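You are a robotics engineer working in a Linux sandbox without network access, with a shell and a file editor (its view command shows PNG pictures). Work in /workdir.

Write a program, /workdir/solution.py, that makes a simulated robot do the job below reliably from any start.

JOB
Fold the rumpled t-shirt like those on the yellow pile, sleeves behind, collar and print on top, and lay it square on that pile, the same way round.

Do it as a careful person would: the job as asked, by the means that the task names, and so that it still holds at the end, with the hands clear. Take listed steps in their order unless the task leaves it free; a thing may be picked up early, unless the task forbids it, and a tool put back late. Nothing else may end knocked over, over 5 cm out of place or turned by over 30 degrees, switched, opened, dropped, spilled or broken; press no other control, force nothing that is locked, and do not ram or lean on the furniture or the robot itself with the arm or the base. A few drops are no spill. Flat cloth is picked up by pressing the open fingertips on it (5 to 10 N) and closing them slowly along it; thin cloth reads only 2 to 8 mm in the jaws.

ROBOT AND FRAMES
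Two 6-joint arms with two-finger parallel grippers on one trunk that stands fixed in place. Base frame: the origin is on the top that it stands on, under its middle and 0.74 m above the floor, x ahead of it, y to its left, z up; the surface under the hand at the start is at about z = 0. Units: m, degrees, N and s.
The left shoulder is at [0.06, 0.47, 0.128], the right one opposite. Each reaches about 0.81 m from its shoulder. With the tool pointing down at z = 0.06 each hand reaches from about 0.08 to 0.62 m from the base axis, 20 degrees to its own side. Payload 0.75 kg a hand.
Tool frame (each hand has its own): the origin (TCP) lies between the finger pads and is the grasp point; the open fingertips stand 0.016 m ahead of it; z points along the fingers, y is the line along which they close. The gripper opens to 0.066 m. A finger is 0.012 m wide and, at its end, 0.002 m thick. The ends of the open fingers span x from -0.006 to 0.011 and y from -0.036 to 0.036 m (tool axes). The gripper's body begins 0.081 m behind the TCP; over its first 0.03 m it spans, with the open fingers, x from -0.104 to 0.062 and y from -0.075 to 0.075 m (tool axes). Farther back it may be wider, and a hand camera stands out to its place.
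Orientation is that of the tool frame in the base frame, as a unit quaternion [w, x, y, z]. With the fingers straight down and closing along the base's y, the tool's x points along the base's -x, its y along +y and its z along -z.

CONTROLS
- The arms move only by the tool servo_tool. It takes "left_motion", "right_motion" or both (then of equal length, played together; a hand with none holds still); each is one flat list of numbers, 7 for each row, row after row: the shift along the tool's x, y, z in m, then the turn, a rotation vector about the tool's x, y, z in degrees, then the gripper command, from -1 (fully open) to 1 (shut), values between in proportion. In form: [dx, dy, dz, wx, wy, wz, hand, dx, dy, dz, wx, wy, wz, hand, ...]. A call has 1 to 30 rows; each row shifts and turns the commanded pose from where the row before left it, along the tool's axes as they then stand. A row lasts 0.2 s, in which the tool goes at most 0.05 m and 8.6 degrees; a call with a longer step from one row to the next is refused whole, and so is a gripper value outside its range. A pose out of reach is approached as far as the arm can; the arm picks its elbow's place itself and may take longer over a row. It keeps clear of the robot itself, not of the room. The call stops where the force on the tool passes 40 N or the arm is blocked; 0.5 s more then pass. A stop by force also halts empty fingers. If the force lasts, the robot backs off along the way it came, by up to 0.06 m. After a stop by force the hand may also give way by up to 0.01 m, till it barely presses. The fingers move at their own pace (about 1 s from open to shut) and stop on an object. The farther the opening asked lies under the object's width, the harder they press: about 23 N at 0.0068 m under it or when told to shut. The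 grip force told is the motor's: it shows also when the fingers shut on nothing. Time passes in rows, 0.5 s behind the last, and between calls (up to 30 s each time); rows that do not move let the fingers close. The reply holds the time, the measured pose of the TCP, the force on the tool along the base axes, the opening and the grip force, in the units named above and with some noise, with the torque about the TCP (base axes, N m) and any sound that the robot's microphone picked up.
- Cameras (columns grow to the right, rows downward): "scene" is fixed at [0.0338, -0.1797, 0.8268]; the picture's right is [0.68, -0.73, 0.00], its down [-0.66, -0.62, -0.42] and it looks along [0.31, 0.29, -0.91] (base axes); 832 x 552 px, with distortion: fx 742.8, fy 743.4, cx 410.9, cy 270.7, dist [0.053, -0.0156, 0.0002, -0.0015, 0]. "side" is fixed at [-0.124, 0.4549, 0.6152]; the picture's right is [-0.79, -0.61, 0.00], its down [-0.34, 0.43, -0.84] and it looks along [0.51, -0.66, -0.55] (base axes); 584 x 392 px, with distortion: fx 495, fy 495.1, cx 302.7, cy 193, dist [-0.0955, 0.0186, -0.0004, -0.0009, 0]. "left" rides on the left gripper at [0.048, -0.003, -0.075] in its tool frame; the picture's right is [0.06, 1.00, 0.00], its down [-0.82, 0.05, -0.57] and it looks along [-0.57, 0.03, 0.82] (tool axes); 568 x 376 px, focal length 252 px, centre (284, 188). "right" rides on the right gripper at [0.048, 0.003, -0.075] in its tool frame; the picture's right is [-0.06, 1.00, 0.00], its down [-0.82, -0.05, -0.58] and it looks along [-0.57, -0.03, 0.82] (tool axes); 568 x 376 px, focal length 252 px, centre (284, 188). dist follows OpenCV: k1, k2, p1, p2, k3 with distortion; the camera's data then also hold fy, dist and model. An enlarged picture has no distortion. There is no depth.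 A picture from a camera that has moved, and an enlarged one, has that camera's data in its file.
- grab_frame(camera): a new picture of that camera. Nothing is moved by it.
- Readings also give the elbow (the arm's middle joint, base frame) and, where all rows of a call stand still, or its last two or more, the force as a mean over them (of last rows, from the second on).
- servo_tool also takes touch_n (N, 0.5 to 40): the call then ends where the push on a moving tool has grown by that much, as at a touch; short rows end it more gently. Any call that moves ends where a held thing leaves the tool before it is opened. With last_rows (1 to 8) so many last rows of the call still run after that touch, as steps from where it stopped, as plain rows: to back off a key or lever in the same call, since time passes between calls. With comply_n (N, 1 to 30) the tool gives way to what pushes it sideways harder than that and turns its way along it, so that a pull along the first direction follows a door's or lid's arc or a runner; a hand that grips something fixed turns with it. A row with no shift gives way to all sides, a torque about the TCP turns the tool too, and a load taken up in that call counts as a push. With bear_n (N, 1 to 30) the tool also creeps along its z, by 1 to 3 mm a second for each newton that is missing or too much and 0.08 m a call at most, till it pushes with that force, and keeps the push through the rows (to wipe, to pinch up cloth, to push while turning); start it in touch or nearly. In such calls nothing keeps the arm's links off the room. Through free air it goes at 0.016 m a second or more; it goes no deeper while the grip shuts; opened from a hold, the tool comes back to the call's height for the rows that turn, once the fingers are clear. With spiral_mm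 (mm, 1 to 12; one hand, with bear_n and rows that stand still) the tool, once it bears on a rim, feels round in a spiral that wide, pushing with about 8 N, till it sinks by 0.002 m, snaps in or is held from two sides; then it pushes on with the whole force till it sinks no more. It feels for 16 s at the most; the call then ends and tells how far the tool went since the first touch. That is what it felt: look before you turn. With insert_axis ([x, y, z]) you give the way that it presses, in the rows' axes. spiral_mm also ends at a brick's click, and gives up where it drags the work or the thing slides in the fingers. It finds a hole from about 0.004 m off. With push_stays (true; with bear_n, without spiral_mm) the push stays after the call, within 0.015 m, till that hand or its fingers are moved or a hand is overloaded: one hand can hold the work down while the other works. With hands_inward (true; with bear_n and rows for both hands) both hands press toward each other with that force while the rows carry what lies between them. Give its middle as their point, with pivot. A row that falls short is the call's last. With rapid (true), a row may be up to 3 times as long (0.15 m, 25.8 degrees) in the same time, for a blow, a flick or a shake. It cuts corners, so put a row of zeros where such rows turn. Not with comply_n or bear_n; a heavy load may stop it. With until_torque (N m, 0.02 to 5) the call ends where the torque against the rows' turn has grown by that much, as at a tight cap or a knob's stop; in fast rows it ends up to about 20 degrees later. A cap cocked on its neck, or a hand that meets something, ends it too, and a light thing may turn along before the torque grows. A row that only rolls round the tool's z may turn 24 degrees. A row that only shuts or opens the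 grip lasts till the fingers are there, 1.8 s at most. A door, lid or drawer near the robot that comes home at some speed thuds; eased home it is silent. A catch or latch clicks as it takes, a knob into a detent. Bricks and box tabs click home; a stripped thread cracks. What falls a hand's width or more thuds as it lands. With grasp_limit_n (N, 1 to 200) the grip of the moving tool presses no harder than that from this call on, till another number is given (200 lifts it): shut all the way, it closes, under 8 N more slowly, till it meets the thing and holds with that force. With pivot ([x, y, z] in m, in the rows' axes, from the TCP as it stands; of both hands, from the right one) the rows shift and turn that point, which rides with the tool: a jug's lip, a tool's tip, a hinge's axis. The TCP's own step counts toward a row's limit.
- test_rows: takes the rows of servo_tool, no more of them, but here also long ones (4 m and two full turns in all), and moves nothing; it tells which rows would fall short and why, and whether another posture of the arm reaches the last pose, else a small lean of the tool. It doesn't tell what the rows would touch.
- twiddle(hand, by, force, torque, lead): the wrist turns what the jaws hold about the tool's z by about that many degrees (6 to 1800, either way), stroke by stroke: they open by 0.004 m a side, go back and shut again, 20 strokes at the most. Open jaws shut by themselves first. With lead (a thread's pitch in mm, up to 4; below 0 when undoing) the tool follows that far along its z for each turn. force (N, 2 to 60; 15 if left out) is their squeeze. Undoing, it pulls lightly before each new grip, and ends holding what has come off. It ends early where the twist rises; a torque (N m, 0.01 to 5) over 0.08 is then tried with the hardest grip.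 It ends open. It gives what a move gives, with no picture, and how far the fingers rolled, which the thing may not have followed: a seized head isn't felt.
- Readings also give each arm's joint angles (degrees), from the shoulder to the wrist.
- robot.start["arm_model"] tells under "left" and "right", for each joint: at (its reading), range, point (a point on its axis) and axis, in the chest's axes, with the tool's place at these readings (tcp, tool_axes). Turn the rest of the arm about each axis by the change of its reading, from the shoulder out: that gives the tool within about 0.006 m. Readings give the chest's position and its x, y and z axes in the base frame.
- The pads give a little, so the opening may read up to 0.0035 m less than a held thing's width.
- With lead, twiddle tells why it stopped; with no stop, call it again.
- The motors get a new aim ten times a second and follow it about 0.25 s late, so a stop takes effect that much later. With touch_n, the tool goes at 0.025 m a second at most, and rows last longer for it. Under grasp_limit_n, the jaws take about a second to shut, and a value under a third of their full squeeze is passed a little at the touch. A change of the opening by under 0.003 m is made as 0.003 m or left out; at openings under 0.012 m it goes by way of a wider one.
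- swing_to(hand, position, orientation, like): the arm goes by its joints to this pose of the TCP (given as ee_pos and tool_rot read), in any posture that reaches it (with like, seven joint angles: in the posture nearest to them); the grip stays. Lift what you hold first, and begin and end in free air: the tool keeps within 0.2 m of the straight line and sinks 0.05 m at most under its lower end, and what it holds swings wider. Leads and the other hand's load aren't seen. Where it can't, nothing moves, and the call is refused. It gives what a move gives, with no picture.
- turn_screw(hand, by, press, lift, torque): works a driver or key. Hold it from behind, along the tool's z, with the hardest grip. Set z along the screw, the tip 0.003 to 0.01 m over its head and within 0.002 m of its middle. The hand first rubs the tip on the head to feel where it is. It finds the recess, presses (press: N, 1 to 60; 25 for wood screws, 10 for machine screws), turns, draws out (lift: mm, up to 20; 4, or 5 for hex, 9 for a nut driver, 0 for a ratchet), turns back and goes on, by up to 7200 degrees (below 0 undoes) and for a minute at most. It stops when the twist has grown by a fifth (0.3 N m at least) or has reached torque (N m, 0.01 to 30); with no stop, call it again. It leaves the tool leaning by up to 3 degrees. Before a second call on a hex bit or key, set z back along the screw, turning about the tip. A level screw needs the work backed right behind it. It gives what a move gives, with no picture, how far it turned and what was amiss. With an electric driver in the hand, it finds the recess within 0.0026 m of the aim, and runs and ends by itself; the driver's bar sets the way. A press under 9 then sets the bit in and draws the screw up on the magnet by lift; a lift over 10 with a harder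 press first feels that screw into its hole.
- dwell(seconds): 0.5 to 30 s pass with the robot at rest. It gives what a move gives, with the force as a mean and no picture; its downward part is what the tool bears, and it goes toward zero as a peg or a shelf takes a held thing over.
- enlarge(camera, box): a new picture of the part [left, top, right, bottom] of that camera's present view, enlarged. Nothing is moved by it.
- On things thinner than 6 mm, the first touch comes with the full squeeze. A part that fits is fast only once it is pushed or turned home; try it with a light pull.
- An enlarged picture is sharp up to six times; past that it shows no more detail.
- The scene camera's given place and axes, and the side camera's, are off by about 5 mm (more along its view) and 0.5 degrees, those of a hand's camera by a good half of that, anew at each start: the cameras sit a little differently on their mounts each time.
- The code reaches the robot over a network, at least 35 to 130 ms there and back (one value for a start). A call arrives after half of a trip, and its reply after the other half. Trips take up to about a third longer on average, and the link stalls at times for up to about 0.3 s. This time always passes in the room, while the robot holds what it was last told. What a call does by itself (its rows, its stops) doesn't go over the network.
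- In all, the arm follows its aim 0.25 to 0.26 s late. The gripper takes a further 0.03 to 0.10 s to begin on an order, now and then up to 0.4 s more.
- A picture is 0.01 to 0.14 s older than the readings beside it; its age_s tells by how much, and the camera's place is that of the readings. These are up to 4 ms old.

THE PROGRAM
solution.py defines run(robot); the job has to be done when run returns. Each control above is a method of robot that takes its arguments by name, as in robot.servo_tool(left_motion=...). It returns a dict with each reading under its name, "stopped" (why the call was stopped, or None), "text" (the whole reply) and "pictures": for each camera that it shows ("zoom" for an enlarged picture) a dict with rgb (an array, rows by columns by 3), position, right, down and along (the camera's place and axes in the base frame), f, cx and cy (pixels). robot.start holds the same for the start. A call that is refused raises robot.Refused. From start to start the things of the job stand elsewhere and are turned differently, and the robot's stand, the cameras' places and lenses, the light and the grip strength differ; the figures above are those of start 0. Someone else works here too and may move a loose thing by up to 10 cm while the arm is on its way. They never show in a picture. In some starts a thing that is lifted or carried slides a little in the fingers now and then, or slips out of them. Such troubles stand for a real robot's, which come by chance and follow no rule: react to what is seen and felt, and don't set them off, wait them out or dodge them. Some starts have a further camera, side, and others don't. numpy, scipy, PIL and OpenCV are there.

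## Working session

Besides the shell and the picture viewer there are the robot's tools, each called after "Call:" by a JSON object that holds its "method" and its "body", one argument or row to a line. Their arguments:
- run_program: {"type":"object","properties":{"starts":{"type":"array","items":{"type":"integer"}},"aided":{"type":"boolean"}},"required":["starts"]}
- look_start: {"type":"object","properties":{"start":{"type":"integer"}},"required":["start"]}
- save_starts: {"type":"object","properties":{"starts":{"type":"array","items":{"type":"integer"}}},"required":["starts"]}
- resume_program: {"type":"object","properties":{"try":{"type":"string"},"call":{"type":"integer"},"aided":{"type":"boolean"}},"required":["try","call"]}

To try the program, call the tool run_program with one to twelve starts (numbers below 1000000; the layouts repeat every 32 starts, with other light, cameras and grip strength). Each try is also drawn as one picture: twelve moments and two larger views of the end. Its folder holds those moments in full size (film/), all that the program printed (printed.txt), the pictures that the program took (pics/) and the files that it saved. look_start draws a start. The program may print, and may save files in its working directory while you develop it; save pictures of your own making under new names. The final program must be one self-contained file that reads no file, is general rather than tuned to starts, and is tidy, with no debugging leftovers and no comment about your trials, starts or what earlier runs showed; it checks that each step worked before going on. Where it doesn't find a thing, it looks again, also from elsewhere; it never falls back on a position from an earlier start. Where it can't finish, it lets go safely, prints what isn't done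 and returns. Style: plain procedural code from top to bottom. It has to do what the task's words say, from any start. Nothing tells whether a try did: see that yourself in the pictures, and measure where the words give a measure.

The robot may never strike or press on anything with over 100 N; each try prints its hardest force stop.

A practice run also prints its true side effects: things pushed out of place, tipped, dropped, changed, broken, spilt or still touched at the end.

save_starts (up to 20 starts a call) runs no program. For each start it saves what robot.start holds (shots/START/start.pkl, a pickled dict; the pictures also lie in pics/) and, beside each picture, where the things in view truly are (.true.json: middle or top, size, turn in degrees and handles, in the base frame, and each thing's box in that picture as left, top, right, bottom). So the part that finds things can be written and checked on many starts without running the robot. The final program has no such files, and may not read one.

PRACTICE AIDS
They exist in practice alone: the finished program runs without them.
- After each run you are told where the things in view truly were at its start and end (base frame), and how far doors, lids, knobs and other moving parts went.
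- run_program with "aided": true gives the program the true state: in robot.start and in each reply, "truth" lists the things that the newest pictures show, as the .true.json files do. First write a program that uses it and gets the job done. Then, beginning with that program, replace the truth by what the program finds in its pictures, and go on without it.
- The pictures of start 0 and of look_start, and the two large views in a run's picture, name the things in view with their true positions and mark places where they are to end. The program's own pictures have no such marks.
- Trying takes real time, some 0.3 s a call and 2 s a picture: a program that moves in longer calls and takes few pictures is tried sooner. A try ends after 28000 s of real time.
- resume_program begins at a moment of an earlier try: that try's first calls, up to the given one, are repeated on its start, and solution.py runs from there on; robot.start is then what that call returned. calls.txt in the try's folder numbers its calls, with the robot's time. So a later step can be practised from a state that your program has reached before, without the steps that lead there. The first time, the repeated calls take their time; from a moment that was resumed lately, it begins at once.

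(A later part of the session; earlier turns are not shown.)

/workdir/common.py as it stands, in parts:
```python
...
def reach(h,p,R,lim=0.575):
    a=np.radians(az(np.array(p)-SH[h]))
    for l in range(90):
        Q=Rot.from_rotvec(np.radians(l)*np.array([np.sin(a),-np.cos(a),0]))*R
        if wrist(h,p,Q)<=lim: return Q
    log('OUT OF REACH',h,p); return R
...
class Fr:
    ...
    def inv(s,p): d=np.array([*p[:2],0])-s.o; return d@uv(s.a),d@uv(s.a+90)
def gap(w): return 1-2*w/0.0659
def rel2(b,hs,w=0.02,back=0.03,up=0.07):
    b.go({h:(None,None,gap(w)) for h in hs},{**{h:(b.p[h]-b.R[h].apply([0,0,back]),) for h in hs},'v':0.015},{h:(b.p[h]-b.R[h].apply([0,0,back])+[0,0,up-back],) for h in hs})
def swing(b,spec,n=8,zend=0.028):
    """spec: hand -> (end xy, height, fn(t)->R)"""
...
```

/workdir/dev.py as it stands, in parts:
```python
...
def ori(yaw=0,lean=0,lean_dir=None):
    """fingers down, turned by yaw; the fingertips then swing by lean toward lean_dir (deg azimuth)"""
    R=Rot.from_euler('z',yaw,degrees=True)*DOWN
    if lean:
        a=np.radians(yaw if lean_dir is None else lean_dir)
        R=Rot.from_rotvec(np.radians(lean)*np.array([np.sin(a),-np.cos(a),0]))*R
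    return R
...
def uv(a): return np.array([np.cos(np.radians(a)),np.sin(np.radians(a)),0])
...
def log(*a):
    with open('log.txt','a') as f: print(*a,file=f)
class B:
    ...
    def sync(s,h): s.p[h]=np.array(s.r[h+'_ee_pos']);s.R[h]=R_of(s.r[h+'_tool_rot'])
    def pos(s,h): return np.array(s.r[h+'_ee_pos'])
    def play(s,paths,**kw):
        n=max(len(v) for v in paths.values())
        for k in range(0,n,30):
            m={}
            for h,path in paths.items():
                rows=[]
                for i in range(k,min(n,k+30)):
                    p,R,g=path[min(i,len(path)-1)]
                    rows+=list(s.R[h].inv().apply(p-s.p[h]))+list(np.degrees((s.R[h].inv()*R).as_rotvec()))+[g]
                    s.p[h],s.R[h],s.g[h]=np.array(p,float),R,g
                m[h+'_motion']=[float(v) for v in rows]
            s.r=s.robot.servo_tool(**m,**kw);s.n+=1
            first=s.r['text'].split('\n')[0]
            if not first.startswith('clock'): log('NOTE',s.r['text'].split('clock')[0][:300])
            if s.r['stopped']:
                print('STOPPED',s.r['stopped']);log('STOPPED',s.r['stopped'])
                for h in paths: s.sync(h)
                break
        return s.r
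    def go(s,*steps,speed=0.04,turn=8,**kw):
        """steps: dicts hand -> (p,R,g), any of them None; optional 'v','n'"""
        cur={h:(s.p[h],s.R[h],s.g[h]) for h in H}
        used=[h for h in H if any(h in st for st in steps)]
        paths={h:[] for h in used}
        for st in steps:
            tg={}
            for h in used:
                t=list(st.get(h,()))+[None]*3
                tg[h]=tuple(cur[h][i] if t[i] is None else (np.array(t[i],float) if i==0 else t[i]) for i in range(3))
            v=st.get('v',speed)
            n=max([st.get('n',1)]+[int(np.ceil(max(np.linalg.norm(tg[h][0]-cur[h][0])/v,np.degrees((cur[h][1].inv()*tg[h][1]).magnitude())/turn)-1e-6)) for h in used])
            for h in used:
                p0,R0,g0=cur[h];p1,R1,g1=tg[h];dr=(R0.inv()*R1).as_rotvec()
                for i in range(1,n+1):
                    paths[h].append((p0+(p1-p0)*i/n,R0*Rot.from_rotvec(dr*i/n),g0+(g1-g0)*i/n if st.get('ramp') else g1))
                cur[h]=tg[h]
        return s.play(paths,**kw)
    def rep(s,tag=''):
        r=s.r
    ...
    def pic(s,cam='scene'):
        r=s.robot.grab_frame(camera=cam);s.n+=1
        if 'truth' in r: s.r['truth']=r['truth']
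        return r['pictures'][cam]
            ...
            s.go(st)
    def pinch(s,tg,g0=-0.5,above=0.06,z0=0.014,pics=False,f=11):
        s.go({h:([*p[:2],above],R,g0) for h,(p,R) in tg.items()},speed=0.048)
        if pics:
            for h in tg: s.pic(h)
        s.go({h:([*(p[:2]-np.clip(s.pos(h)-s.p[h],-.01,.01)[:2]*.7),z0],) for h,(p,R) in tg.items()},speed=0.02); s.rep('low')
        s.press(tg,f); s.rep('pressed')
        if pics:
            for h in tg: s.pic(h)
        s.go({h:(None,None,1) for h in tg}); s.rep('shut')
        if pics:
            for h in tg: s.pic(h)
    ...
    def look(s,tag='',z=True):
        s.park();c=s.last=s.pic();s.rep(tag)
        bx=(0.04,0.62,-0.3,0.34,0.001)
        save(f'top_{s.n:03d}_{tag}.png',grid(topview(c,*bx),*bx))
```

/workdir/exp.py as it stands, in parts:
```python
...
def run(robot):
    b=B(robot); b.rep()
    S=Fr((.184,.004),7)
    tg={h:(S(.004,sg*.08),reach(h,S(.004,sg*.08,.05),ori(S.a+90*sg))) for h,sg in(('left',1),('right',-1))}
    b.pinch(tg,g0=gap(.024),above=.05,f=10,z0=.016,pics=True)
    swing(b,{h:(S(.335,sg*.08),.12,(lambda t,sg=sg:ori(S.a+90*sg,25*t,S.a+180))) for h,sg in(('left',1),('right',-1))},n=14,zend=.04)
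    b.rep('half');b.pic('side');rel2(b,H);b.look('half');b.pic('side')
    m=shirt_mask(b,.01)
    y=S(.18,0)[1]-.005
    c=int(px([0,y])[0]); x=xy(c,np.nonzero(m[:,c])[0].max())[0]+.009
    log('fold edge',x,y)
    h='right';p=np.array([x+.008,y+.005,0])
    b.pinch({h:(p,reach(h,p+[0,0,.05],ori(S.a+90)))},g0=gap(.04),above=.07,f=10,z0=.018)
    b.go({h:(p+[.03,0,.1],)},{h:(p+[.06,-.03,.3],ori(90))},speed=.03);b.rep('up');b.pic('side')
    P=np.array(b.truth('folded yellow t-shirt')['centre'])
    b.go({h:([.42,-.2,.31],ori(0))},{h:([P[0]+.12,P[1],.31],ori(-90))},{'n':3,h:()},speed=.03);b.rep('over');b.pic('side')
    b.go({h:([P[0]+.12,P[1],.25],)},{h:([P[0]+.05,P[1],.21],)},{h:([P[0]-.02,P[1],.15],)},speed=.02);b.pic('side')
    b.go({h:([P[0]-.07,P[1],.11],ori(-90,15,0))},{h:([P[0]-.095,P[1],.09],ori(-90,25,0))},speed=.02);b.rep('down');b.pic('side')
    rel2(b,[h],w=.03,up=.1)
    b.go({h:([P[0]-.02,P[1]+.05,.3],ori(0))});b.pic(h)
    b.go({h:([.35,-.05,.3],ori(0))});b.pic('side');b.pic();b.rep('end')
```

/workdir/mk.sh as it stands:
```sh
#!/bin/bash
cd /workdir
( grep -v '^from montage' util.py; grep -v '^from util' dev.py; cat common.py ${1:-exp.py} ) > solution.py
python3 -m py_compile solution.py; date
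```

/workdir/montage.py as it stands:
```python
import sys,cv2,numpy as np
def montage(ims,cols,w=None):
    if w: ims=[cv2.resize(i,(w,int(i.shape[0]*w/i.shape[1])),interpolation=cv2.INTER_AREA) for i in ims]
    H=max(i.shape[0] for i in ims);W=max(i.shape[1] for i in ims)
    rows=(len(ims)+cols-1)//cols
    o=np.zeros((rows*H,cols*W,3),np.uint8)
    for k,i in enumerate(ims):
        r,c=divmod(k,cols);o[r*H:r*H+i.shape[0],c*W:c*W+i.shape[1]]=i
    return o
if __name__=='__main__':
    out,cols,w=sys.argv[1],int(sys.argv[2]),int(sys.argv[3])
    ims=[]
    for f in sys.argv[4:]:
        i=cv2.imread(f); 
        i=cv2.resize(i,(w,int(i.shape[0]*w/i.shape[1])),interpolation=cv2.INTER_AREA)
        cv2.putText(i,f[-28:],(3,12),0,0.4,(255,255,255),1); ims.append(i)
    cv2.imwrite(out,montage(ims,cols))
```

Call:
{"method": "resume_program", "body": {
  "try": "013_start9",
  "call": 47,
  "aided": true
}}

```text
start 9: the program ran to its end; ended at 121 s after 38 calls; force stops 2, the hardest at 47 N; side effects: none; picture: runs/014_start9/film.png
truly, at the start (base frame, m): yellow t-shirt middle [0.292, 0.055, 0.023], its own corners (two of the hem, then the upper outer ends) [[0.383, 0.062, 0.002], [0.322, 0.13, 0.015], [0.25, 0.151, 0.011], [0.312, -0.05, 0.001]], the middle of its top edge [0.191, 0.104, 0.015], 24% lying open; folded yellow t-shirt middle [0.303, -0.365, 0.051], turned -90.0 degrees; folded yellow t-shirt middle [0.303, -0.371, 0.03], turned -89.0 degrees; folded white t-shirt middle [0.323, 0.457, 0.071], turned -91.0 degrees; folded yellow t-shirt middle [0.308, -0.366, 0.01], turned -91.0 degrees; folded white t-shirt middle [0.324, 0.454, 0.05], turned -90.0 degrees; folded white t-shirt middle [0.322, 0.449,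 0.03], turned -89.0 degrees; folded white t-shirt middle [0.328, 0.455, 0.01], turned -91.0 degrees
truly, at the end (base frame, m): yellow t-shirt middle [0.412, -0.321, 0.028], its own corners (two of the hem, then the upper outer ends) [[0.411, -0.352, 0.011], [0.513, -0.358, 0.006], [0.414, -0.354, 0.033], [0.354, -0.269, 0.013]], the middle of its top edge [0.486, -0.357, 0.002], 19% lying open; folded white t-shirt middle [0.323, 0.457, 0.071], turned -91.0 degrees; folded white t-shirt middle [0.324, 0.454, 0.05], turned -90.0 degrees; folded white t-shirt middle [0.322, 0.449, 0.03], turned -89.0 degrees; folded white t-shirt middle [0.328, 0.455, 0.01], turned -91.0 degrees; folded yellow t-shirt middle [0.248, -0.37, 0.055], turned -75.0 degrees; folded yellow t-shirt middle [0.256, -0.379, 0.034], turned -80.0 degrees; folded yellow t-shirt middle [0.269, -0.368, 0.014], turned -82.0 degrees
STOPPED stopped in row 10 (right hand): the force on the tool passed its limit at 47 N (the readings are from after the stop); the commanded pose is now the measured one
STOPPED stopped in row 6 (right hand): the force on the tool passed its limit at 40 N (the readings are from after the stop); the commanded pose is now the measured one
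```

```bash
cd /workdir; d=$(ls -d runs/* | tail -1); echo $d; cut -c1-260 $d/log.txt | grep -v '^\[low' ; python3 montage.py v/a.png 4 480 $d/top_*.png $(ls $d/pics/*_side.png | grep -v /000_) $(ls $d/pics/*_right.png | tail -1) $(ls $d/pics/*_scene.png | tail -1)
```

```text
runs/014_start9
[ #0] t=70.8 l: p=[0.327, 0.4215, 0.2564] err=[0.0, 0.0, 0.0] F=[-1.1, -1.2, -7.4] gap=0.066 gf=0.0; r: p=[0.3278, -0.4215, 0.2608] err=[0.0, 0.0, 0.0] F=[4.5, 1.3, -0.4] gap=0.0657 gf=0.0;
    own [[0.201, -0.144, 0.003], [0.178, 0.075, 0.014], [0.462, 0.04, 0.027], [0.462, -0.155, 0.011]] neck [0.543, 0.052, 0.002] open 0.76 top 0.031
    own [[0.201, -0.144, 0.003], [0.18, 0.077, 0.015], [0.462, 0.04, 0.027], [0.462, -0.155, 0.011]] neck [0.543, 0.052, 0.002] open 0.76 top 0.031
[pressed #6] t=77.0 l: p=[0.1829, 0.0785, 0.0192] err=[0.0087, -0.0021, 0.0108] F=[0.4, -1.8, 9.5] gap=0.0243 gf=0.1; r: p=[0.202, -0.0694, 0.0195] err=[0.0071, 0.0012, 0.0064] F=[2.6, 1.6, 9.7] gap=0.0234 gf=0.1;
    own [[0.2, -0.142, 0.006], [0.182, 0.075, 0.01], [0.462, 0.04, 0.027], [0.462, -0.155, 0.011]] neck [0.543, 0.052, 0.002] open 0.76 top 0.031
[shut #9] t=82.9 l: p=[0.1857, 0.0779, 0.019] err=[0.0115, -0.0027, 0.0106] F=[3.7, -5.1, 11.1] gap=0.0063 gf=5.8; r: p=[0.201, -0.0699, 0.0193] err=[0.0061, 0.0007, 0.0062] F=[0.4, 3.0, 8.2] gap=0.0018 gf=25.9;
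    own [[0.193, -0.135, 0.007], [0.188, 0.078, 0.012], [0.457, 0.035, 0.026], [0.454, -0.155, 0.01]] neck [0.539, 0.051, 0.002] open 0.75 top 0.031
[half #12] t=86.5 l: p=[0.5113, 0.1248, 0.0537] err=[0.0045, 0.0006, 0.0137] F=[-2.4, -0.4, 3.4] gap=0.0024 gf=25.5; r: p=[0.5268, -0.0374, 0.0467] err=[0.0005, -0.0028, 0.0067] F=[-18.1, -12.4, 0.5] gap=0.0018 gf=26.3;
    own [[0.505, -0.031, 0.023], [0.51, 0.123, 0.045], [0.457, 0.033, 0.019], [0.455, -0.156, 0.01]] neck [0.538, 0.052, 0.002] open 0.39 top 0.061
[half #16] t=91.5 l: p=[0.3318, 0.4191, 0.2652] err=[0.0018, -0.0009, 0.0052] F=[10.1, -2.6, 6.0] gap=0.066 gf=0.1; r: p=[0.3339, -0.4195, 0.2614] err=[0.0039, 0.0005, 0.0014] F=[11.9, 3.0, 4.6] gap=0.0657 gf=0.0;
    own [[0.505, -0.032, 0.02], [0.525, 0.129, 0.02], [0.456, 0.033, 0.019], [0.455, -0.156, 0.01]] neck [0.538, 0.052, 0.002] open 0.39 top 0.06
fold edge 0.35100000000000003 0.020936481812926545
    own [[0.505, -0.032, 0.021], [0.525, 0.129, 0.02], [0.456, 0.033, 0.019], [0.455, -0.156, 0.01]] neck [0.538, 0.052, 0.002] open 0.39 top 0.06
[pressed #23] t=99.5 l: p=[0.3305, 0.4201, 0.2649] err=[0.0005, 0.0001, 0.0049] F=[6.0, -1.6, 2.4] gap=0.066 gf=0.0; r: p=[0.3627, 0.0281, 0.0194] err=[0.0061, -0.0011, 0.0185] F=[6.5, 9.3, 20.0] gap=0.0402 gf=0.9;
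    own [[0.505, -0.032, 0.021], [0.525, 0.129, 0.02], [0.455, 0.033, 0.019], [0.455, -0.156, 0.01]] neck [0.538, 0.052, 0.002] open 0.4 top 0.059
[shut #24] t=101.0 l: p=[0.3305, 0.4203, 0.265] err=[0.0005, 0.0003, 0.005] F=[6.5, -1.6, 1.8] gap=0.066 gf=0.1; r: p=[0.3675, 0.0291, 0.0201] err=[0.0109, -0.0001, 0.0192] F=[-0.6, -3.3, 12.0] gap=0.0039 gf=25.9;
    own [[0.497, -0.03, 0.02], [0.516, 0.128, 0.02], [0.446, 0.032, 0.019], [0.453, -0.156, 0.01]] neck [0.53, 0.052, 0.002] open 0.38 top 0.058
[up #25] t=102.6 l: p=[0.3303, 0.4204, 0.265] err=[0.0003, 0.0004, 0.005] F=[6.3, -1.4, 1.9] gap=0.066 gf=0.0; r: p=[0.3913, 0.022, 0.1095] err=[-0.0277, 0.0261, -0.1905] F=[-9.5, -14.3, -2.0] gap=0.0036 gf=26.1;
    own [[0.498, -0.031, 0.018], [0.492, 0.129, 0.016], [0.452, 0.025, 0.035], [0.44, -0.151, 0.01]] neck [0.522, 0.054, 0.004] open 0.32 top 0.106
[over #27] t=108.7 l: p=[0.3298, 0.4204, 0.265] err=[-0.0002, 0.0004, 0.005] F=[4.3, -1.0, 0.7] gap=0.066 gf=0.1; r: p=[0.4372, -0.334, 0.0916] err=[0.0142, 0.031, -0.2184] F=[14.0, 5.2, -0.9] gap=0.0033 gf=25.6;
    own [[0.462, -0.341, 0.016], [0.563, -0.257, 0.01], [0.476, -0.332, 0.037], [0.387, -0.278, 0.021]] neck [0.545, -0.312, 0.002] open 0.18 top 0.106
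STOPPED stopped in row 10 (right hand): the force on the tool passed its limit at 47 N (the readings are from after the stop); the commanded pose is now the measured one
STOPPED stopped in row 6 (right hand): the force on the tool passed its limit at 40 N (the readings are from after the stop); the commanded pose is now the measured one
[down #31] t=113.3 l: p=[0.3297, 0.4204, 0.2651] err=[-0.0003, 0.0004, 0.0051] F=[-1.4, 0.3, -1.5] gap=0.066 gf=0.1; r: p=[0.3493, -0.3395, 0.0742] err=[0.0, 0.0, 0.0] F=[-9.1, -4.5, 0.4] gap=0.0033 gf=26.0;
    own [[0.411, -0.353, 0.011], [0.51, -0.359, 0.006], [0.412, -0.355, 0.033], [0.354, -0.269, 0.013]] neck [0.484, -0.357, 0.002] open 0.19 top 0.092
[end #38] t=120.5 l: p=[0.3298, 0.4204, 0.2653] err=[-0.0002, 0.0004, 0.0053] F=[-1.0, 0.0, -1.1] gap=0.066 gf=0.0; r: p=[0.3472, -0.0794, 0.297] err=[-0.0028, -0.0294, -0.003] F=[-7.3, -11.3, -14.2] gap=0.0303 gf=0.0;
    own [[0.411, -0.352, 0.011], [0.513, -0.358, 0.006], [0.414, -0.354, 0.033], [0.354, -0.269, 0.013]] neck [0.486, -0.357, 0.002] open 0.19 top 0.09
```

View /workdir/v/a.png

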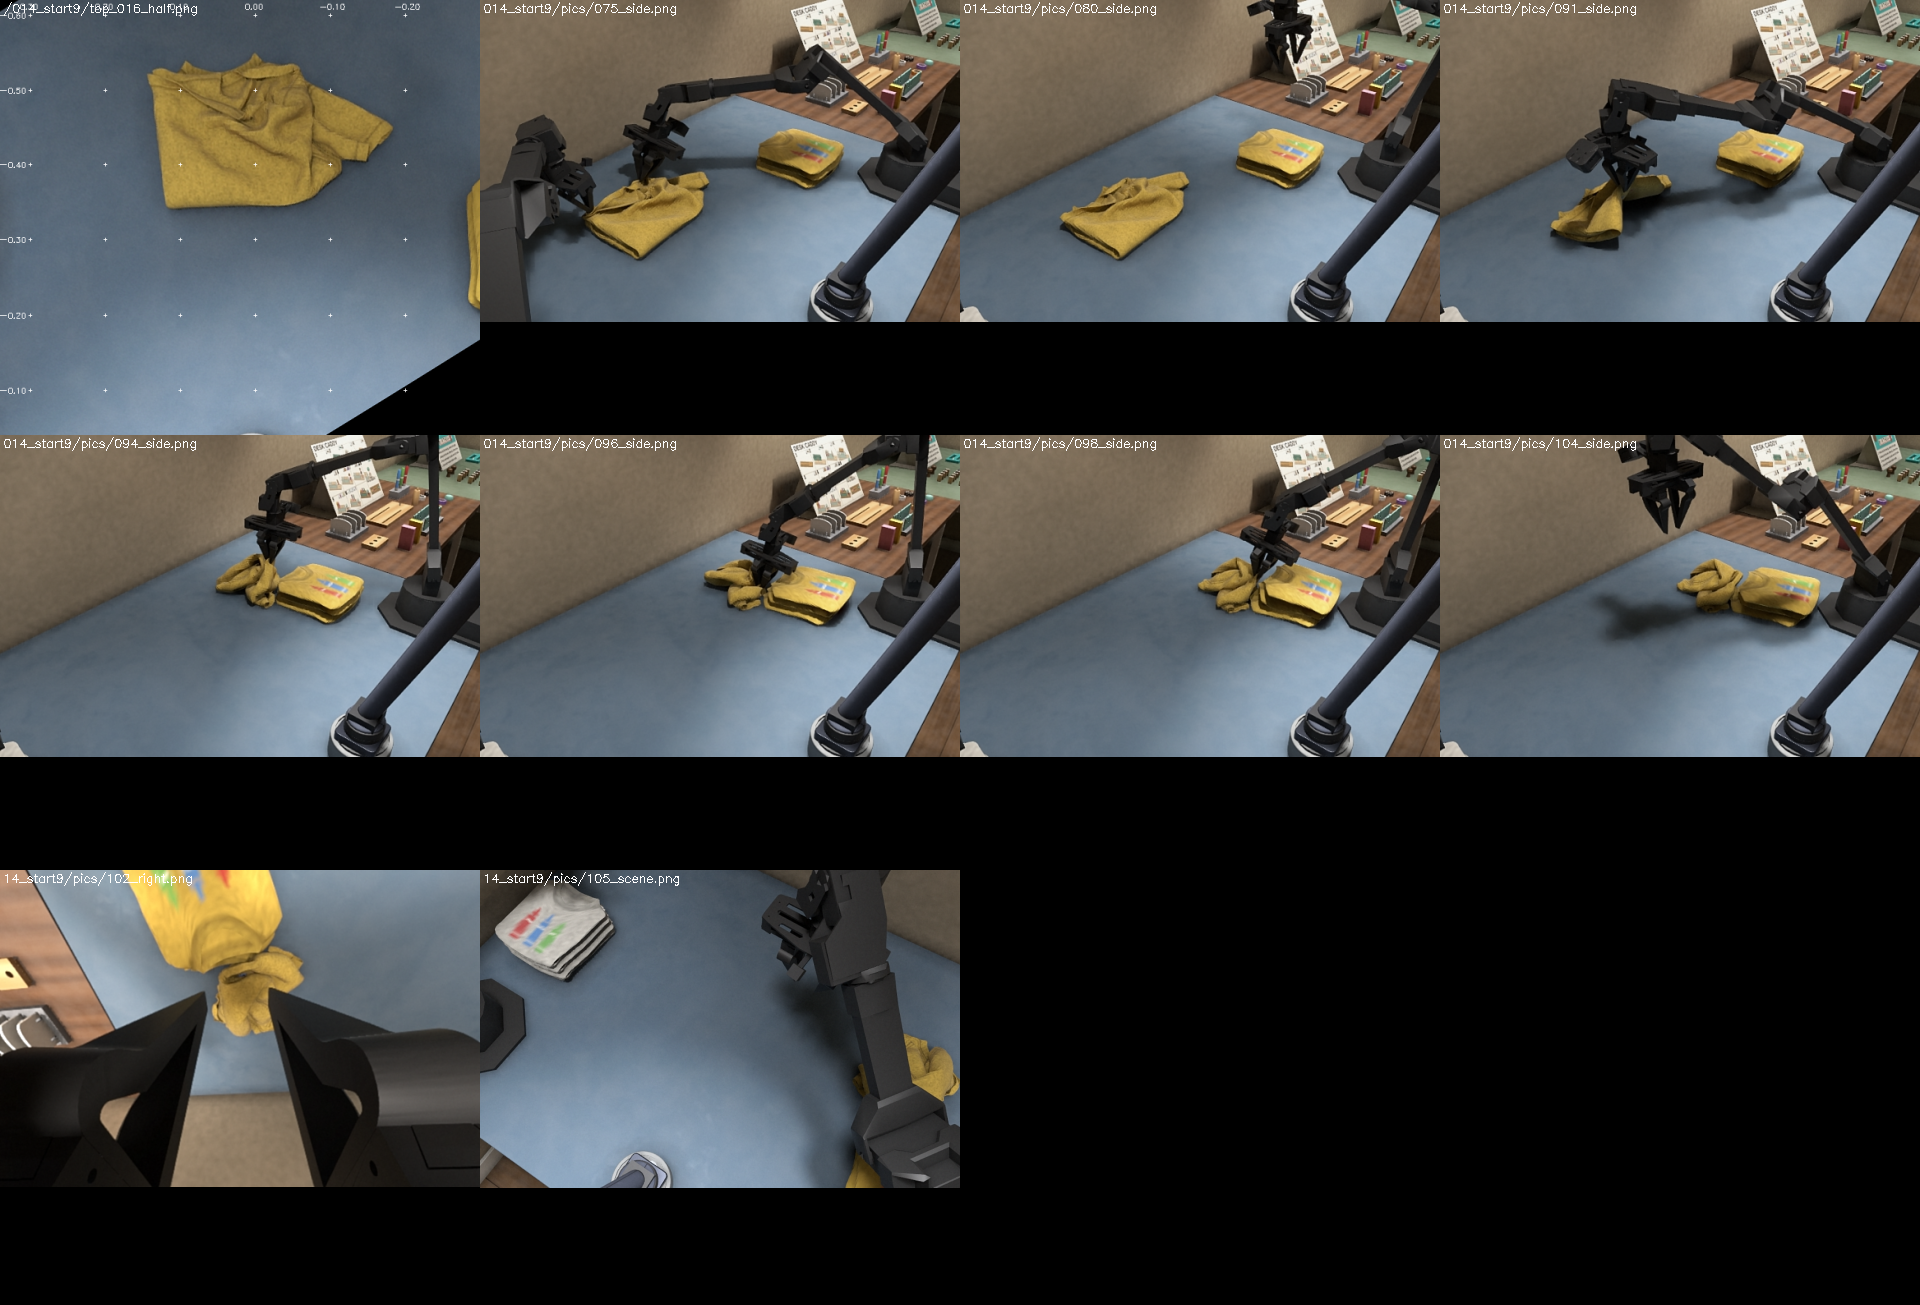

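```bash
cd /workdir; tail -3 runs/013_start9/calls.txt; python3 - <<'E'
import re
s=open('dev.py').read()
s=s.replace("""                for h in paths: s.sync(h)
                break
        return s.r""","""                for h in paths: s.sync(h)
                raise RuntimeError('stopped')
            if max(np.linalg.norm(s.pos(h)-s.p[h]) for h in paths)>0.04:
                log('SHORT',s.r['text'][:400]); s.rep('short')
                raise RuntimeError('short')
        return s.r""")
s=s.replace("""        return s.play(paths,**kw)
    def rep""","""        out={h:[] for h in used};last={h:(s.p[h],s.R[h]) for h in used}
        for i in range(len(paths[used[0]])):
            nx={h:(paths[h][i][0],reach(h,*paths[h][i][:2])) for h in used}
            m=max(1,*[int(np.ceil(np.degrees((last[h][1].inv()*nx[h][1]).magnitude())/8.4)) for h in used])
            for h in used:
                dr=(last[h][1].inv()*nx[h][1]).as_rotvec()
                for j in range(1,m+1): out[h].append((last[h][0]+(nx[h][0]-last[h][0])*j/m,last[h][1]*Rot.from_rotvec(dr*j/m),paths[h][i][2]))
            last=nx
        return s.play(out,**kw)
    def rep""")
open('dev.py','w').write(s)
s=open('common.py').read()
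s=s.replace("for l in range(90):\n        Q=","for l in np.arange(0,90,.5):\n        Q=")
open('common.py','w').write(s)
s=open('exp.py').read()
s=s.replace("b.go({h:(p+[.03,0,.1],)},{h:(p+[.06,-.03,.3],ori(90))},speed=.03)","b.go({h:(p+[.0,0,.06],ori(90,20,0))},{h:(p+[.01,-.02,.16],ori(90,40,0))},speed=.02);b.pic('side');b.go({h:(p+[.02,-.08,.28],ori(90,45,0))},speed=.03)")
s=s.replace("{h:([.42,-.2,.31],ori(0))}","{h:([.40,-.16,.31],ori(90))},{h:([.42,-.22,.31],ori(0))}")
open('exp.py','w').write(s)
E
./mk.sh
```

```text
69 103.2 s servo_tool
70 105.9 s servo_tool
71 106.0 s grab_frame
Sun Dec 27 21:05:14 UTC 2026
```

Call:
{"method": "resume_program", "body": {
  "try": "013_start9",
  "call": 71,
  "aided": true
}}

```text
start 9: the program ran to its end; ended at 162 s after 41 calls; force stops 0; side effects: none; picture: runs/015_start9/film.png
truly, at the start (base frame, m): yellow t-shirt middle [0.292, 0.055, 0.023], its own corners (two of the hem, then the upper outer ends) [[0.383, 0.062, 0.002], [0.322, 0.13, 0.015], [0.25, 0.151, 0.011], [0.312, -0.05, 0.001]], the middle of its top edge [0.191, 0.104, 0.015], 24% lying open; folded yellow t-shirt middle [0.303, -0.365, 0.051], turned -90.0 degrees; folded yellow t-shirt middle [0.303, -0.371, 0.03], turned -89.0 degrees; folded white t-shirt middle [0.323, 0.457, 0.071], turned -91.0 degrees; folded yellow t-shirt middle [0.308, -0.366, 0.01], turned -91.0 degrees; folded white t-shirt middle [0.324, 0.454, 0.05], turned -90.0 degrees; folded white t-shirt middle [0.322, 0.449, 0.03], turned -89.0 degrees; folded white t-shirt middle [0.328, 0.455, 0.01], turned -91.0 degrees
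truly, at the end (base frame, m): yellow t-shirt middle [0.324, -0.373, 0.078], its own corners (two of the hem, then the upper outer ends) [[0.399, -0.34, 0.063], [0.38, -0.431, 0.063], [0.405, -0.442, 0.014], [0.401, -0.286, 0.046]], the middle of its top edge [0.363, -0.36, 0.062], 27% lying open; folded white t-shirt middle [0.323, 0.457, 0.071], turned -91.0 degrees; folded white t-shirt middle [0.324, 0.454, 0.05], turned -90.0 degrees; folded white t-shirt middle [0.322, 0.449, 0.03], turned -89.0 degrees; folded white t-shirt middle [0.328, 0.455, 0.01], turned -91.0 degrees; folded yellow t-shirt middle [0.303, -0.365, 0.051], turned -90.0 degrees; folded yellow t-shirt middle [0.303, -0.371, 0.03], turned -89.0 degrees; folded yellow t-shirt middle [0.308, -0.366, 0.01], turned -91.0 degrees
```

```bash
cd /workdir; d=$(ls -d runs/* | tail -1); echo $d; cut -c1-260 $d/log.txt | grep -v '^\[low' ; python3 montage.py v/a.png 4 480 $d/top_*.png $(ls $d/pics/*_side.png | grep -v /000_) $(ls $d/pics/*_right.png | tail -1) $(ls $d/pics/*_scene.png | tail -1)
```

```text
runs/015_start9
[ #0] t=106.0 l: p=[0.3268, 0.422, 0.2611] err=[0.0, 0.0, 0.0] F=[1.3, -1.0, 0.4] gap=0.066 gf=0.0; r: p=[0.3279, -0.4203, 0.2581] err=[0.0, 0.0, 0.0] F=[0.5, 1.4, -7.5] gap=0.066 gf=0.0;
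    own [[0.191, -0.066, 0.017], [0.176, 0.071, 0.013], [0.462, 0.036, 0.026], [0.435, 0.021, 0.015]] neck [0.543, 0.052, 0.002] open 0.62 top 0.033
    own [[0.191, -0.066, 0.006], [0.179, 0.069, 0.01], [0.462, 0.036, 0.026], [0.435, 0.021, 0.015]] neck [0.543, 0.052, 0.002] open 0.61 top 0.033
[pressed #6] t=112.1 l: p=[0.1814, 0.0796, 0.0198] err=[0.0048, 0.0001, 0.0038] F=[1.6, -1.6, 9.3] gap=0.0246 gf=0.1; r: p=[0.2018, -0.0701, 0.0213] err=[0.0054, 0.0008, 0.0102] F=[2.0, 0.1, 9.7] gap=0.0246 gf=0.0;
    own [[0.192, -0.064, 0.003], [0.18, 0.069, 0.01], [0.462, 0.036, 0.026], [0.435, 0.021, 0.015]] neck [0.543, 0.052, 0.002] open 0.61 top 0.033
[shut #9] t=118.0 l: p=[0.1818, 0.0796, 0.0195] err=[0.0052, 0.0001, 0.0035] F=[1.0, 2.1, 9.1] gap=0.0042 gf=5.8; r: p=[0.2014, -0.0699, 0.021] err=[0.005, 0.001, 0.0099] F=[1.8, 3.0, 9.1] gap=0.0024 gf=5.9;
    own [[0.205, -0.063, 0.003], [0.183, 0.077, 0.014], [0.456, 0.035, 0.026], [0.43, 0.02, 0.015]] neck [0.538, 0.052, 0.002] open 0.6 top 0.033
[half #12] t=121.7 l: p=[0.5065, 0.1247, 0.0446] err=[-0.0003, 0.0005, 0.0046] F=[-10.4, 6.7, 1.5] gap=0.0018 gf=25.7; r: p=[0.5268, -0.0348, 0.0534] err=[0.0005, -0.0002, 0.0134] F=[-6.2, -4.4, 3.9] gap=0.0024 gf=5.0;
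    own [[0.525, -0.018, 0.037], [0.505, 0.122, 0.038], [0.46, 0.034, 0.023], [0.436, 0.022, 0.013]] neck [0.539, 0.052, 0.002] open 0.3 top 0.047
[half #16] t=126.5 l: p=[0.3342, 0.4175, 0.2597] err=[0.0042, -0.0025, -0.0003] F=[10.7, -3.0, 4.8] gap=0.066 gf=0.2; r: p=[0.3322, -0.4178, 0.2637] err=[0.0022, 0.0022, 0.0037] F=[11.7, 2.0, 4.9] gap=0.066 gf=0.1;
    own [[0.522, -0.013, 0.029], [0.509, 0.126, 0.031], [0.459, 0.035, 0.023], [0.435, 0.022, 0.013]] neck [0.539, 0.052, 0.002] open 0.3 top 0.046
fold edge 0.35700000000000004 0.020936481812926545
    own [[0.521, -0.013, 0.029], [0.51, 0.126, 0.031], [0.458, 0.035, 0.024], [0.435, 0.023, 0.013]] neck [0.539, 0.052, 0.002] open 0.31 top 0.046
[pressed #23] t=134.7 l: p=[0.3327, 0.4192, 0.2594] err=[0.0027, -0.0008, -0.0006] F=[7.7, -1.3, 1.2] gap=0.066 gf=0.2; r: p=[0.3683, 0.0281, 0.0204] err=[0.0048, -0.0007, 0.0198] F=[5.7, 9.2, 17.3] gap=0.0405 gf=1.2;
    own [[0.52, -0.009, 0.028], [0.51, 0.126, 0.032], [0.458, 0.035, 0.024], [0.435, 0.023, 0.012]] neck [0.539, 0.052, 0.002] open 0.31 top 0.045
[shut #24] t=136.1 l: p=[0.3325, 0.4193, 0.2594] err=[0.0025, -0.0007, -0.0006] F=[6.3, -1.6, 1.4] gap=0.066 gf=0.0; r: p=[0.371, 0.0298, 0.0205] err=[0.0075, 0.001, 0.0199] F=[3.1, 3.0, 12.2] gap=0.0036 gf=26.3;
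    own [[0.509, -0.003, 0.024], [0.506, 0.123, 0.032], [0.449, 0.034, 0.025], [0.425, 0.023, 0.01]] neck [0.534, 0.049, 0.002] open 0.3 top 0.045
[up #27] t=140.3 l: p=[0.332, 0.4196, 0.2594] err=[0.002, -0.0004, -0.0006] F=[5.6, -1.5, 0.5] gap=0.066 gf=0.1; r: p=[0.3816, -0.048, 0.2659] err=[-0.0034, 0.0061, -0.0141] F=[1.2, 1.1, -6.9] gap=0.0036 gf=25.9;
    own [[0.416, -0.092, 0.085], [0.406, -0.003, 0.072], [0.33, -0.042, 0.035], [0.354, -0.138, 0.077]] neck [0.486, -0.062, 0.106] open 0.16 top 0.275
[over #30] t=148.3 l: p=[0.3315, 0.4198, 0.2597] err=[0.0015, -0.0002, -0.0003] F=[4.8, -0.7, -0.3] gap=0.066 gf=0.1; r: p=[0.4266, -0.3636, 0.3093] err=[0.0036, 0.0014, -0.0007] F=[14.9, 4.6, 7.0] gap=0.0036 gf=25.9;
    own [[0.431, -0.34, 0.111], [0.422, -0.406, 0.119], [0.463, -0.414, 0.073], [0.426, -0.301, 0.095]] neck [0.373, -0.359, 0.123] open 0.14 top 0.315
[down #34] t=153.6 l: p=[0.331, 0.4201, 0.2598] err=[0.001, 0.0001, -0.0002] F=[4.1, -1.3, 0.2] gap=0.066 gf=0.1; r: p=[0.2107, -0.367, 0.0958] err=[0.0027, -0.002, 0.0058] F=[4.7, 7.3, 2.6] gap=0.0036 gf=25.7;
    own [[0.398, -0.34, 0.063], [0.38, -0.43, 0.065], [0.413, -0.441, 0.023], [0.403, -0.286, 0.049]] neck [0.363, -0.36, 0.062] open 0.26 top 0.111
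[end #41] t=161.7 l: p=[0.3308, 0.4202, 0.2602] err=[0.0008, 0.0002, 0.0002] F=[3.2, -0.2, -0.1] gap=0.066 gf=0.0; r: p=[0.3454, -0.0543, 0.3071] err=[-0.0046, -0.0043, 0.0071] F=[-10.0, -16.2, -9.6] gap=0.0306 gf=0.0;
    own [[0.399, -0.34, 0.063], [0.38, -0.431, 0.063], [0.405, -0.442, 0.014], [0.401, -0.286, 0.046]] neck [0.363, -0.36, 0.062] open 0.27 top 0.111
```

View /workdir/v/a.png

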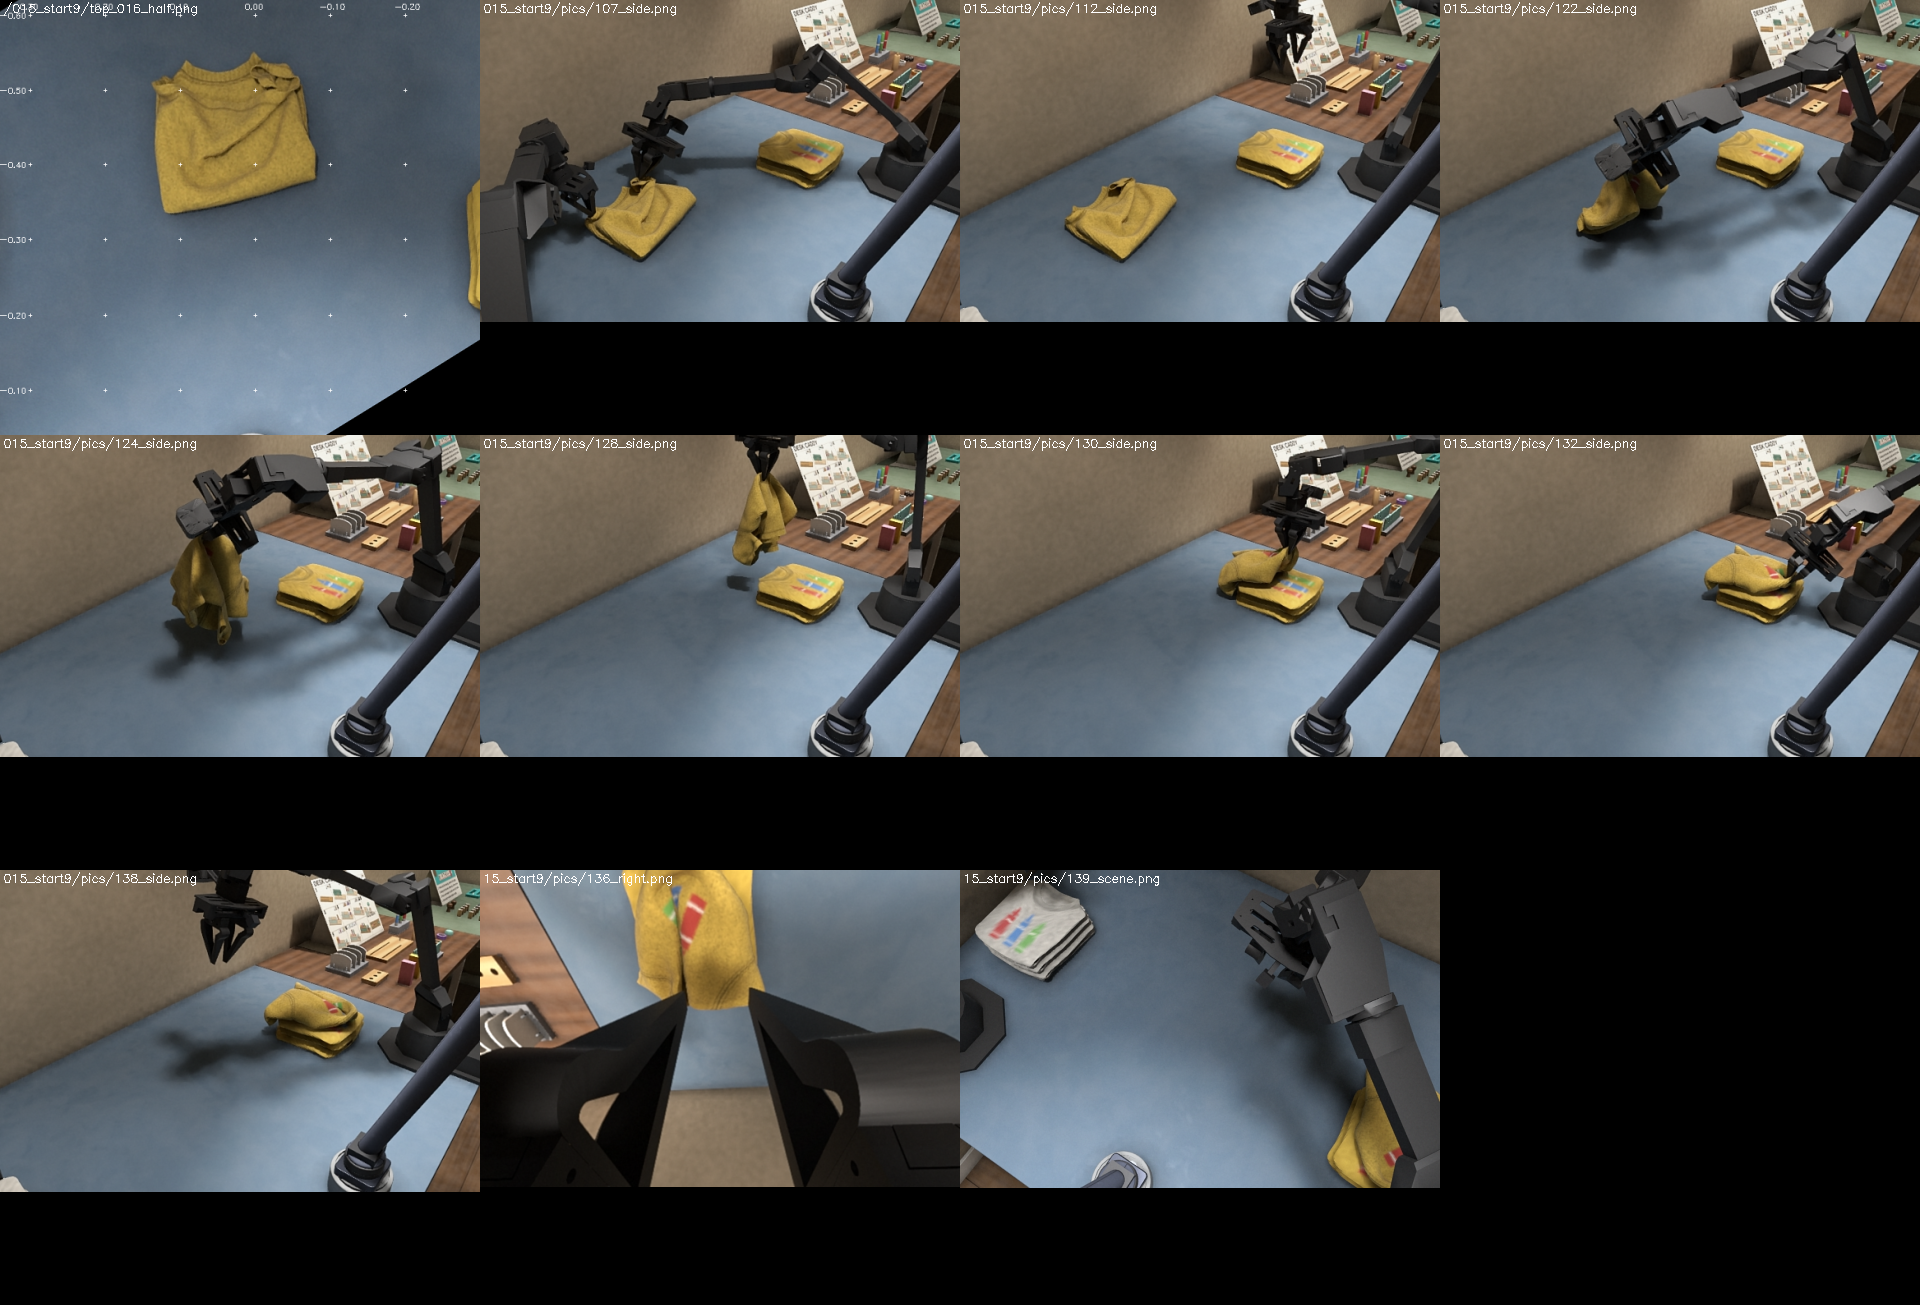

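```bash
cd /workdir; python3 - <<'E'
s=open('dev.py').read()
s=s.replace("def pinch(s,tg,g0=-0.5,above=0.06,z0=0.014,pics=False,f=11):","def pinch(s,tg,g0=-0.5,above=0.06,z0=0.014,pics=False,f=11,shift=None):")
s=s.replace("""        s.go({h:(None,None,1) for h in tg}); s.rep('shut')""","""        if shift: s.go({**{h:(s.p[h]+shift[h],None,1) for h in tg},'n':3},{**{h:() for h in tg},'n':3})
        else: s.go({h:(None,None,1) for h in tg})
        s.rep('shut'); log(s.r['text'][:200].replace('\\n',' | '),'...',s.r['text'][-300:].replace('\\n',' | '))""")
open('dev.py','w').write(s)
E
cat > exp.py <<'E'
def run(robot):
    b=B(robot); b.rep()
    S=Fr((.184,.004),7)
    G={'left':(.345,.082),'right':(.345,-.072)}
    tg={h:(S(G[h][0]+.003,G[h][1]),reach(h,S(*G[h],.05),ori(S.a+90*sg))) for h,sg in(('left',1),('right',-1))}
    b.pinch(tg,g0=gap(.036),above=.06,f=10,z0=.016,pics=True,shift={h:-.01*uv(S.a) for h in H})
    swing(b,{h:(S(-.005,G[h][1]),.11,(lambda t,sg=sg:ori(S.a+90*sg,25*t,S.a))) for h,sg in(('left',1),('right',-1))},n=14,zend=.035)
    b.rep('half');b.pic('side');rel2(b,H);b.look('half');b.pic('side')
E
./mk.sh
```

```text
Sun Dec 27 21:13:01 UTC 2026
```

Call:
{"method": "resume_program", "body": {
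  "try": "013_start9",
  "call": 71,
  "aided": true
}}

```text
start 9: the program crashed; ended at 118 s after 12 calls; force stops 0; side effects: gift tee is still touched; picture: runs/016_start9/film.png
truly, at the start (base frame, m): yellow t-shirt middle [0.292, 0.055, 0.023], its own corners (two of the hem, then the upper outer ends) [[0.383, 0.062, 0.002], [0.322, 0.13, 0.015], [0.25, 0.151, 0.011], [0.312, -0.05, 0.001]], the middle of its top edge [0.191, 0.104, 0.015], 24% lying open; folded yellow t-shirt middle [0.303, -0.365, 0.051], turned -90.0 degrees; folded yellow t-shirt middle [0.303, -0.371, 0.03], turned -89.0 degrees; folded white t-shirt middle [0.323, 0.457, 0.071], turned -91.0 degrees; folded yellow t-shirt middle [0.308, -0.366, 0.01], turned -91.0 degrees; folded white t-shirt middle [0.324, 0.454, 0.05], turned -90.0 degrees; folded white t-shirt middle [0.322, 0.449, 0.03], turned -89.0 degrees; folded white t-shirt middle [0.328, 0.455, 0.01], turned -91.0 degrees
truly, at the end (base frame, m): yellow t-shirt middle [0.317, 0.028, 0.021], its own corners (two of the hem, then the upper outer ends) [[0.197, -0.062, 0.015], [0.184, 0.08, 0.013], [0.338, 0.026, 0.005], [0.335, -0.005, 0.021]], the middle of its top edge [0.295, 0.076, 0.075], 38% lying open; folded yellow t-shirt middle [0.303, -0.365, 0.051], turned -90.0 degrees; folded yellow t-shirt middle [0.303, -0.371, 0.03], turned -89.0 degrees; folded yellow t-shirt middle [0.308, -0.366, 0.01], turned -91.0 degrees; folded white t-shirt middle [0.322, 0.449, 0.03], turned -89.0 degrees; folded white t-shirt middle [0.324, 0.454, 0.05], turned -90.0 degrees; folded white t-shirt middle [0.323, 0.457, 0.071], turned -91.0 degrees; folded white t-shirt middle [0.328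, 0.455, 0.01], turned -91.0 degrees
Traceback (most recent call last):
  File "solution.py", line 235, in run
    swing(b,{h:(S(-.005,G[h][1]),.11,(lambda t,sg=sg:ori(S.a+90*sg,25*t,S.a))) for h,sg in(('left',1),('right',-1))},n=14,zend=.035)
    ~~~~~^^^^^^^^^^^^^^^^^^^^^^^^^^^^^^^^^^^^^^^^^^^^^^^^^^^^^^^^^^^^^^^^^^^^^^^^^^^^^^^^^^^^^^^^^^^^^^^^^^^^^^^^^^^^^^^^^^^^^^^^^^^
  File "solution.py", line 228, in swing
    b.go(*st)
    ~~~~^^^^^
  File "solution.py", line 111, in go
    return s.play(out,**kw)
           ~~~~~~^^^^^^^^^^
  File "solution.py", line 84, in play
    raise RuntimeError('short')
RuntimeError: short
```

```bash
cd /workdir; d=$(ls -d runs/* | tail -1); echo $d; cut -c1-560 $d/log.txt | grep -v '^\[low' ; tail -1 $d/calls.txt; python3 montage.py v/a.png 3 560 $d/top_*.png $(ls $d/pics/*_{side,left,right}.png | grep -v /000_)
```

```text
runs/016_start9
[ #0] t=106.0 l: p=[0.3268, 0.422, 0.2611] err=[0.0, 0.0, 0.0] F=[1.3, -1.0, 0.4] gap=0.066 gf=0.0; r: p=[0.3279, -0.4203, 0.2581] err=[0.0, 0.0, 0.0] F=[0.5, 1.4, -7.5] gap=0.066 gf=0.0;
    own [[0.191, -0.066, 0.017], [0.176, 0.071, 0.013], [0.462, 0.036, 0.026], [0.435, 0.021, 0.015]] neck [0.543, 0.052, 0.002] open 0.62 top 0.033
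    own [[0.191, -0.067, 0.017], [0.176, 0.071, 0.013], [0.461, 0.036, 0.026], [0.435, 0.021, 0.015]] neck [0.543, 0.052, 0.002] open 0.62 top 0.034
[pressed #6] t=112.4 l: p=[0.5244, 0.1266, 0.0216] err=[0.0053, 0.001, 0.0086] F=[0.4, 0.2, 8.6] gap=0.036 gf=0.0; r: p=[0.5444, -0.0203, 0.0272] err=[0.0057, 0.0021, 0.0255] F=[3.0, 2.7, 11.3] gap=0.0357 gf=0.0;
    own [[0.191, -0.067, 0.017], [0.176, 0.07, 0.013], [0.461, 0.035, 0.026], [0.435, 0.021, 0.015]] neck [0.544, 0.053, 0.002] open 0.62 top 0.034
[shut #9] t=114.5 l: p=[0.5173, 0.1258, 0.0206] err=[0.0082, 0.0014, 0.0076] F=[19.0, -13.1, 9.9] gap=0.0018 gf=25.8; r: p=[0.5368, -0.021, 0.02] err=[0.008, 0.0026, 0.0183] F=[17.3, 14.9, 7.6] gap=0.0 gf=20.2;
    own [[0.197, -0.06, 0.017], [0.185, 0.077, 0.013], [0.47, 0.035, 0.025], [0.444, 0.021, 0.015]] neck [0.549, 0.059, 0.01] open 0.62 top 0.034
clock: 114.5 | left_ee_pos: [0.5173, 0.1258, 0.0206] | left_tool_rot: [-0.009, 0.748, -0.662, 0.043] | left_wrist_force: [19.0, -13.1, 9.9] | left_mean force: [19.29, -12.65, 9.88] | left_wrist_torque: [0.12, 0 ... 54.2, -0.8, 46.7, 126.4] | right_elbow: [0.2561, -0.284, 0.2721] | left joints allow a turn about the tool's z of: [310.0, -40.0] | right joints allow a turn about the tool's z of: [40.0, -300.0] | chest position: [-0.0001, -0.0, 0.1279] | chest axes: [[1.0, 0.0, 0.0004], [0.0, 1.0, 0.0], [-0.0004, 0.0, 1.0]]
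SHORT clock: 117.7
left_ee_pos: [0.2465, 0.0946, 0.1108]
left_tool_rot: [-0.125, 0.739, -0.656, 0.088]
left_wrist_force: [5.9, -15.4, 1.3]
left_wrist_torque: [0.3, 0.21, 0.1]
left_finger_gap: 0.0015
left_grasp_force: 26.0
left_joint angles: [71.9, 13.6, 0.0, 96.8, -18.9, 69.2, 175.3]
left_elbow: [0.1001, 0.3479, 0.406]
left hand out of reach, approached as far as the arm can: row 11 (row 11: joint 6 at 
[short #12] t=117.7 l: p=[0.2465, 0.0946, 0.1108] err=[0.0775, 0.0098, 0.0758] F=[5.9, -15.4, 1.3] gap=0.0015 gf=26.0; r: p=[0.2531, -0.0619, 0.1084] err=[0.0653, 0.0062, 0.0734] F=[5.6, 15.8, -0.2] gap=0.0 gf=20.2;
    own [[0.197, -0.062, 0.015], [0.184, 0.08, 0.013], [0.338, 0.026, 0.005], [0.335, -0.004, 0.021]] neck [0.295, 0.076, 0.075] open 0.38 top 0.119
83 117.7 s servo_toolls: cannot access 'runs/016_start9/pics/*_side.png': No such file or directory
[ WARN:0@0.008] global loadsave.cpp:275 findDecoder imread_('runs/016_start9/top_*.png'): can't open/read file: check file path/integrity
Traceback (most recent call last):
  File "/workdir/montage.py", line 15, in <module>
    i=cv2.resize(i,(w,int(i.shape[0]*w/i.shape[1])),interpolation=cv2.INTER_AREA)
                          ^^^^^^^
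AttributeError: 'NoneType' object has no attribute 'shape'
```

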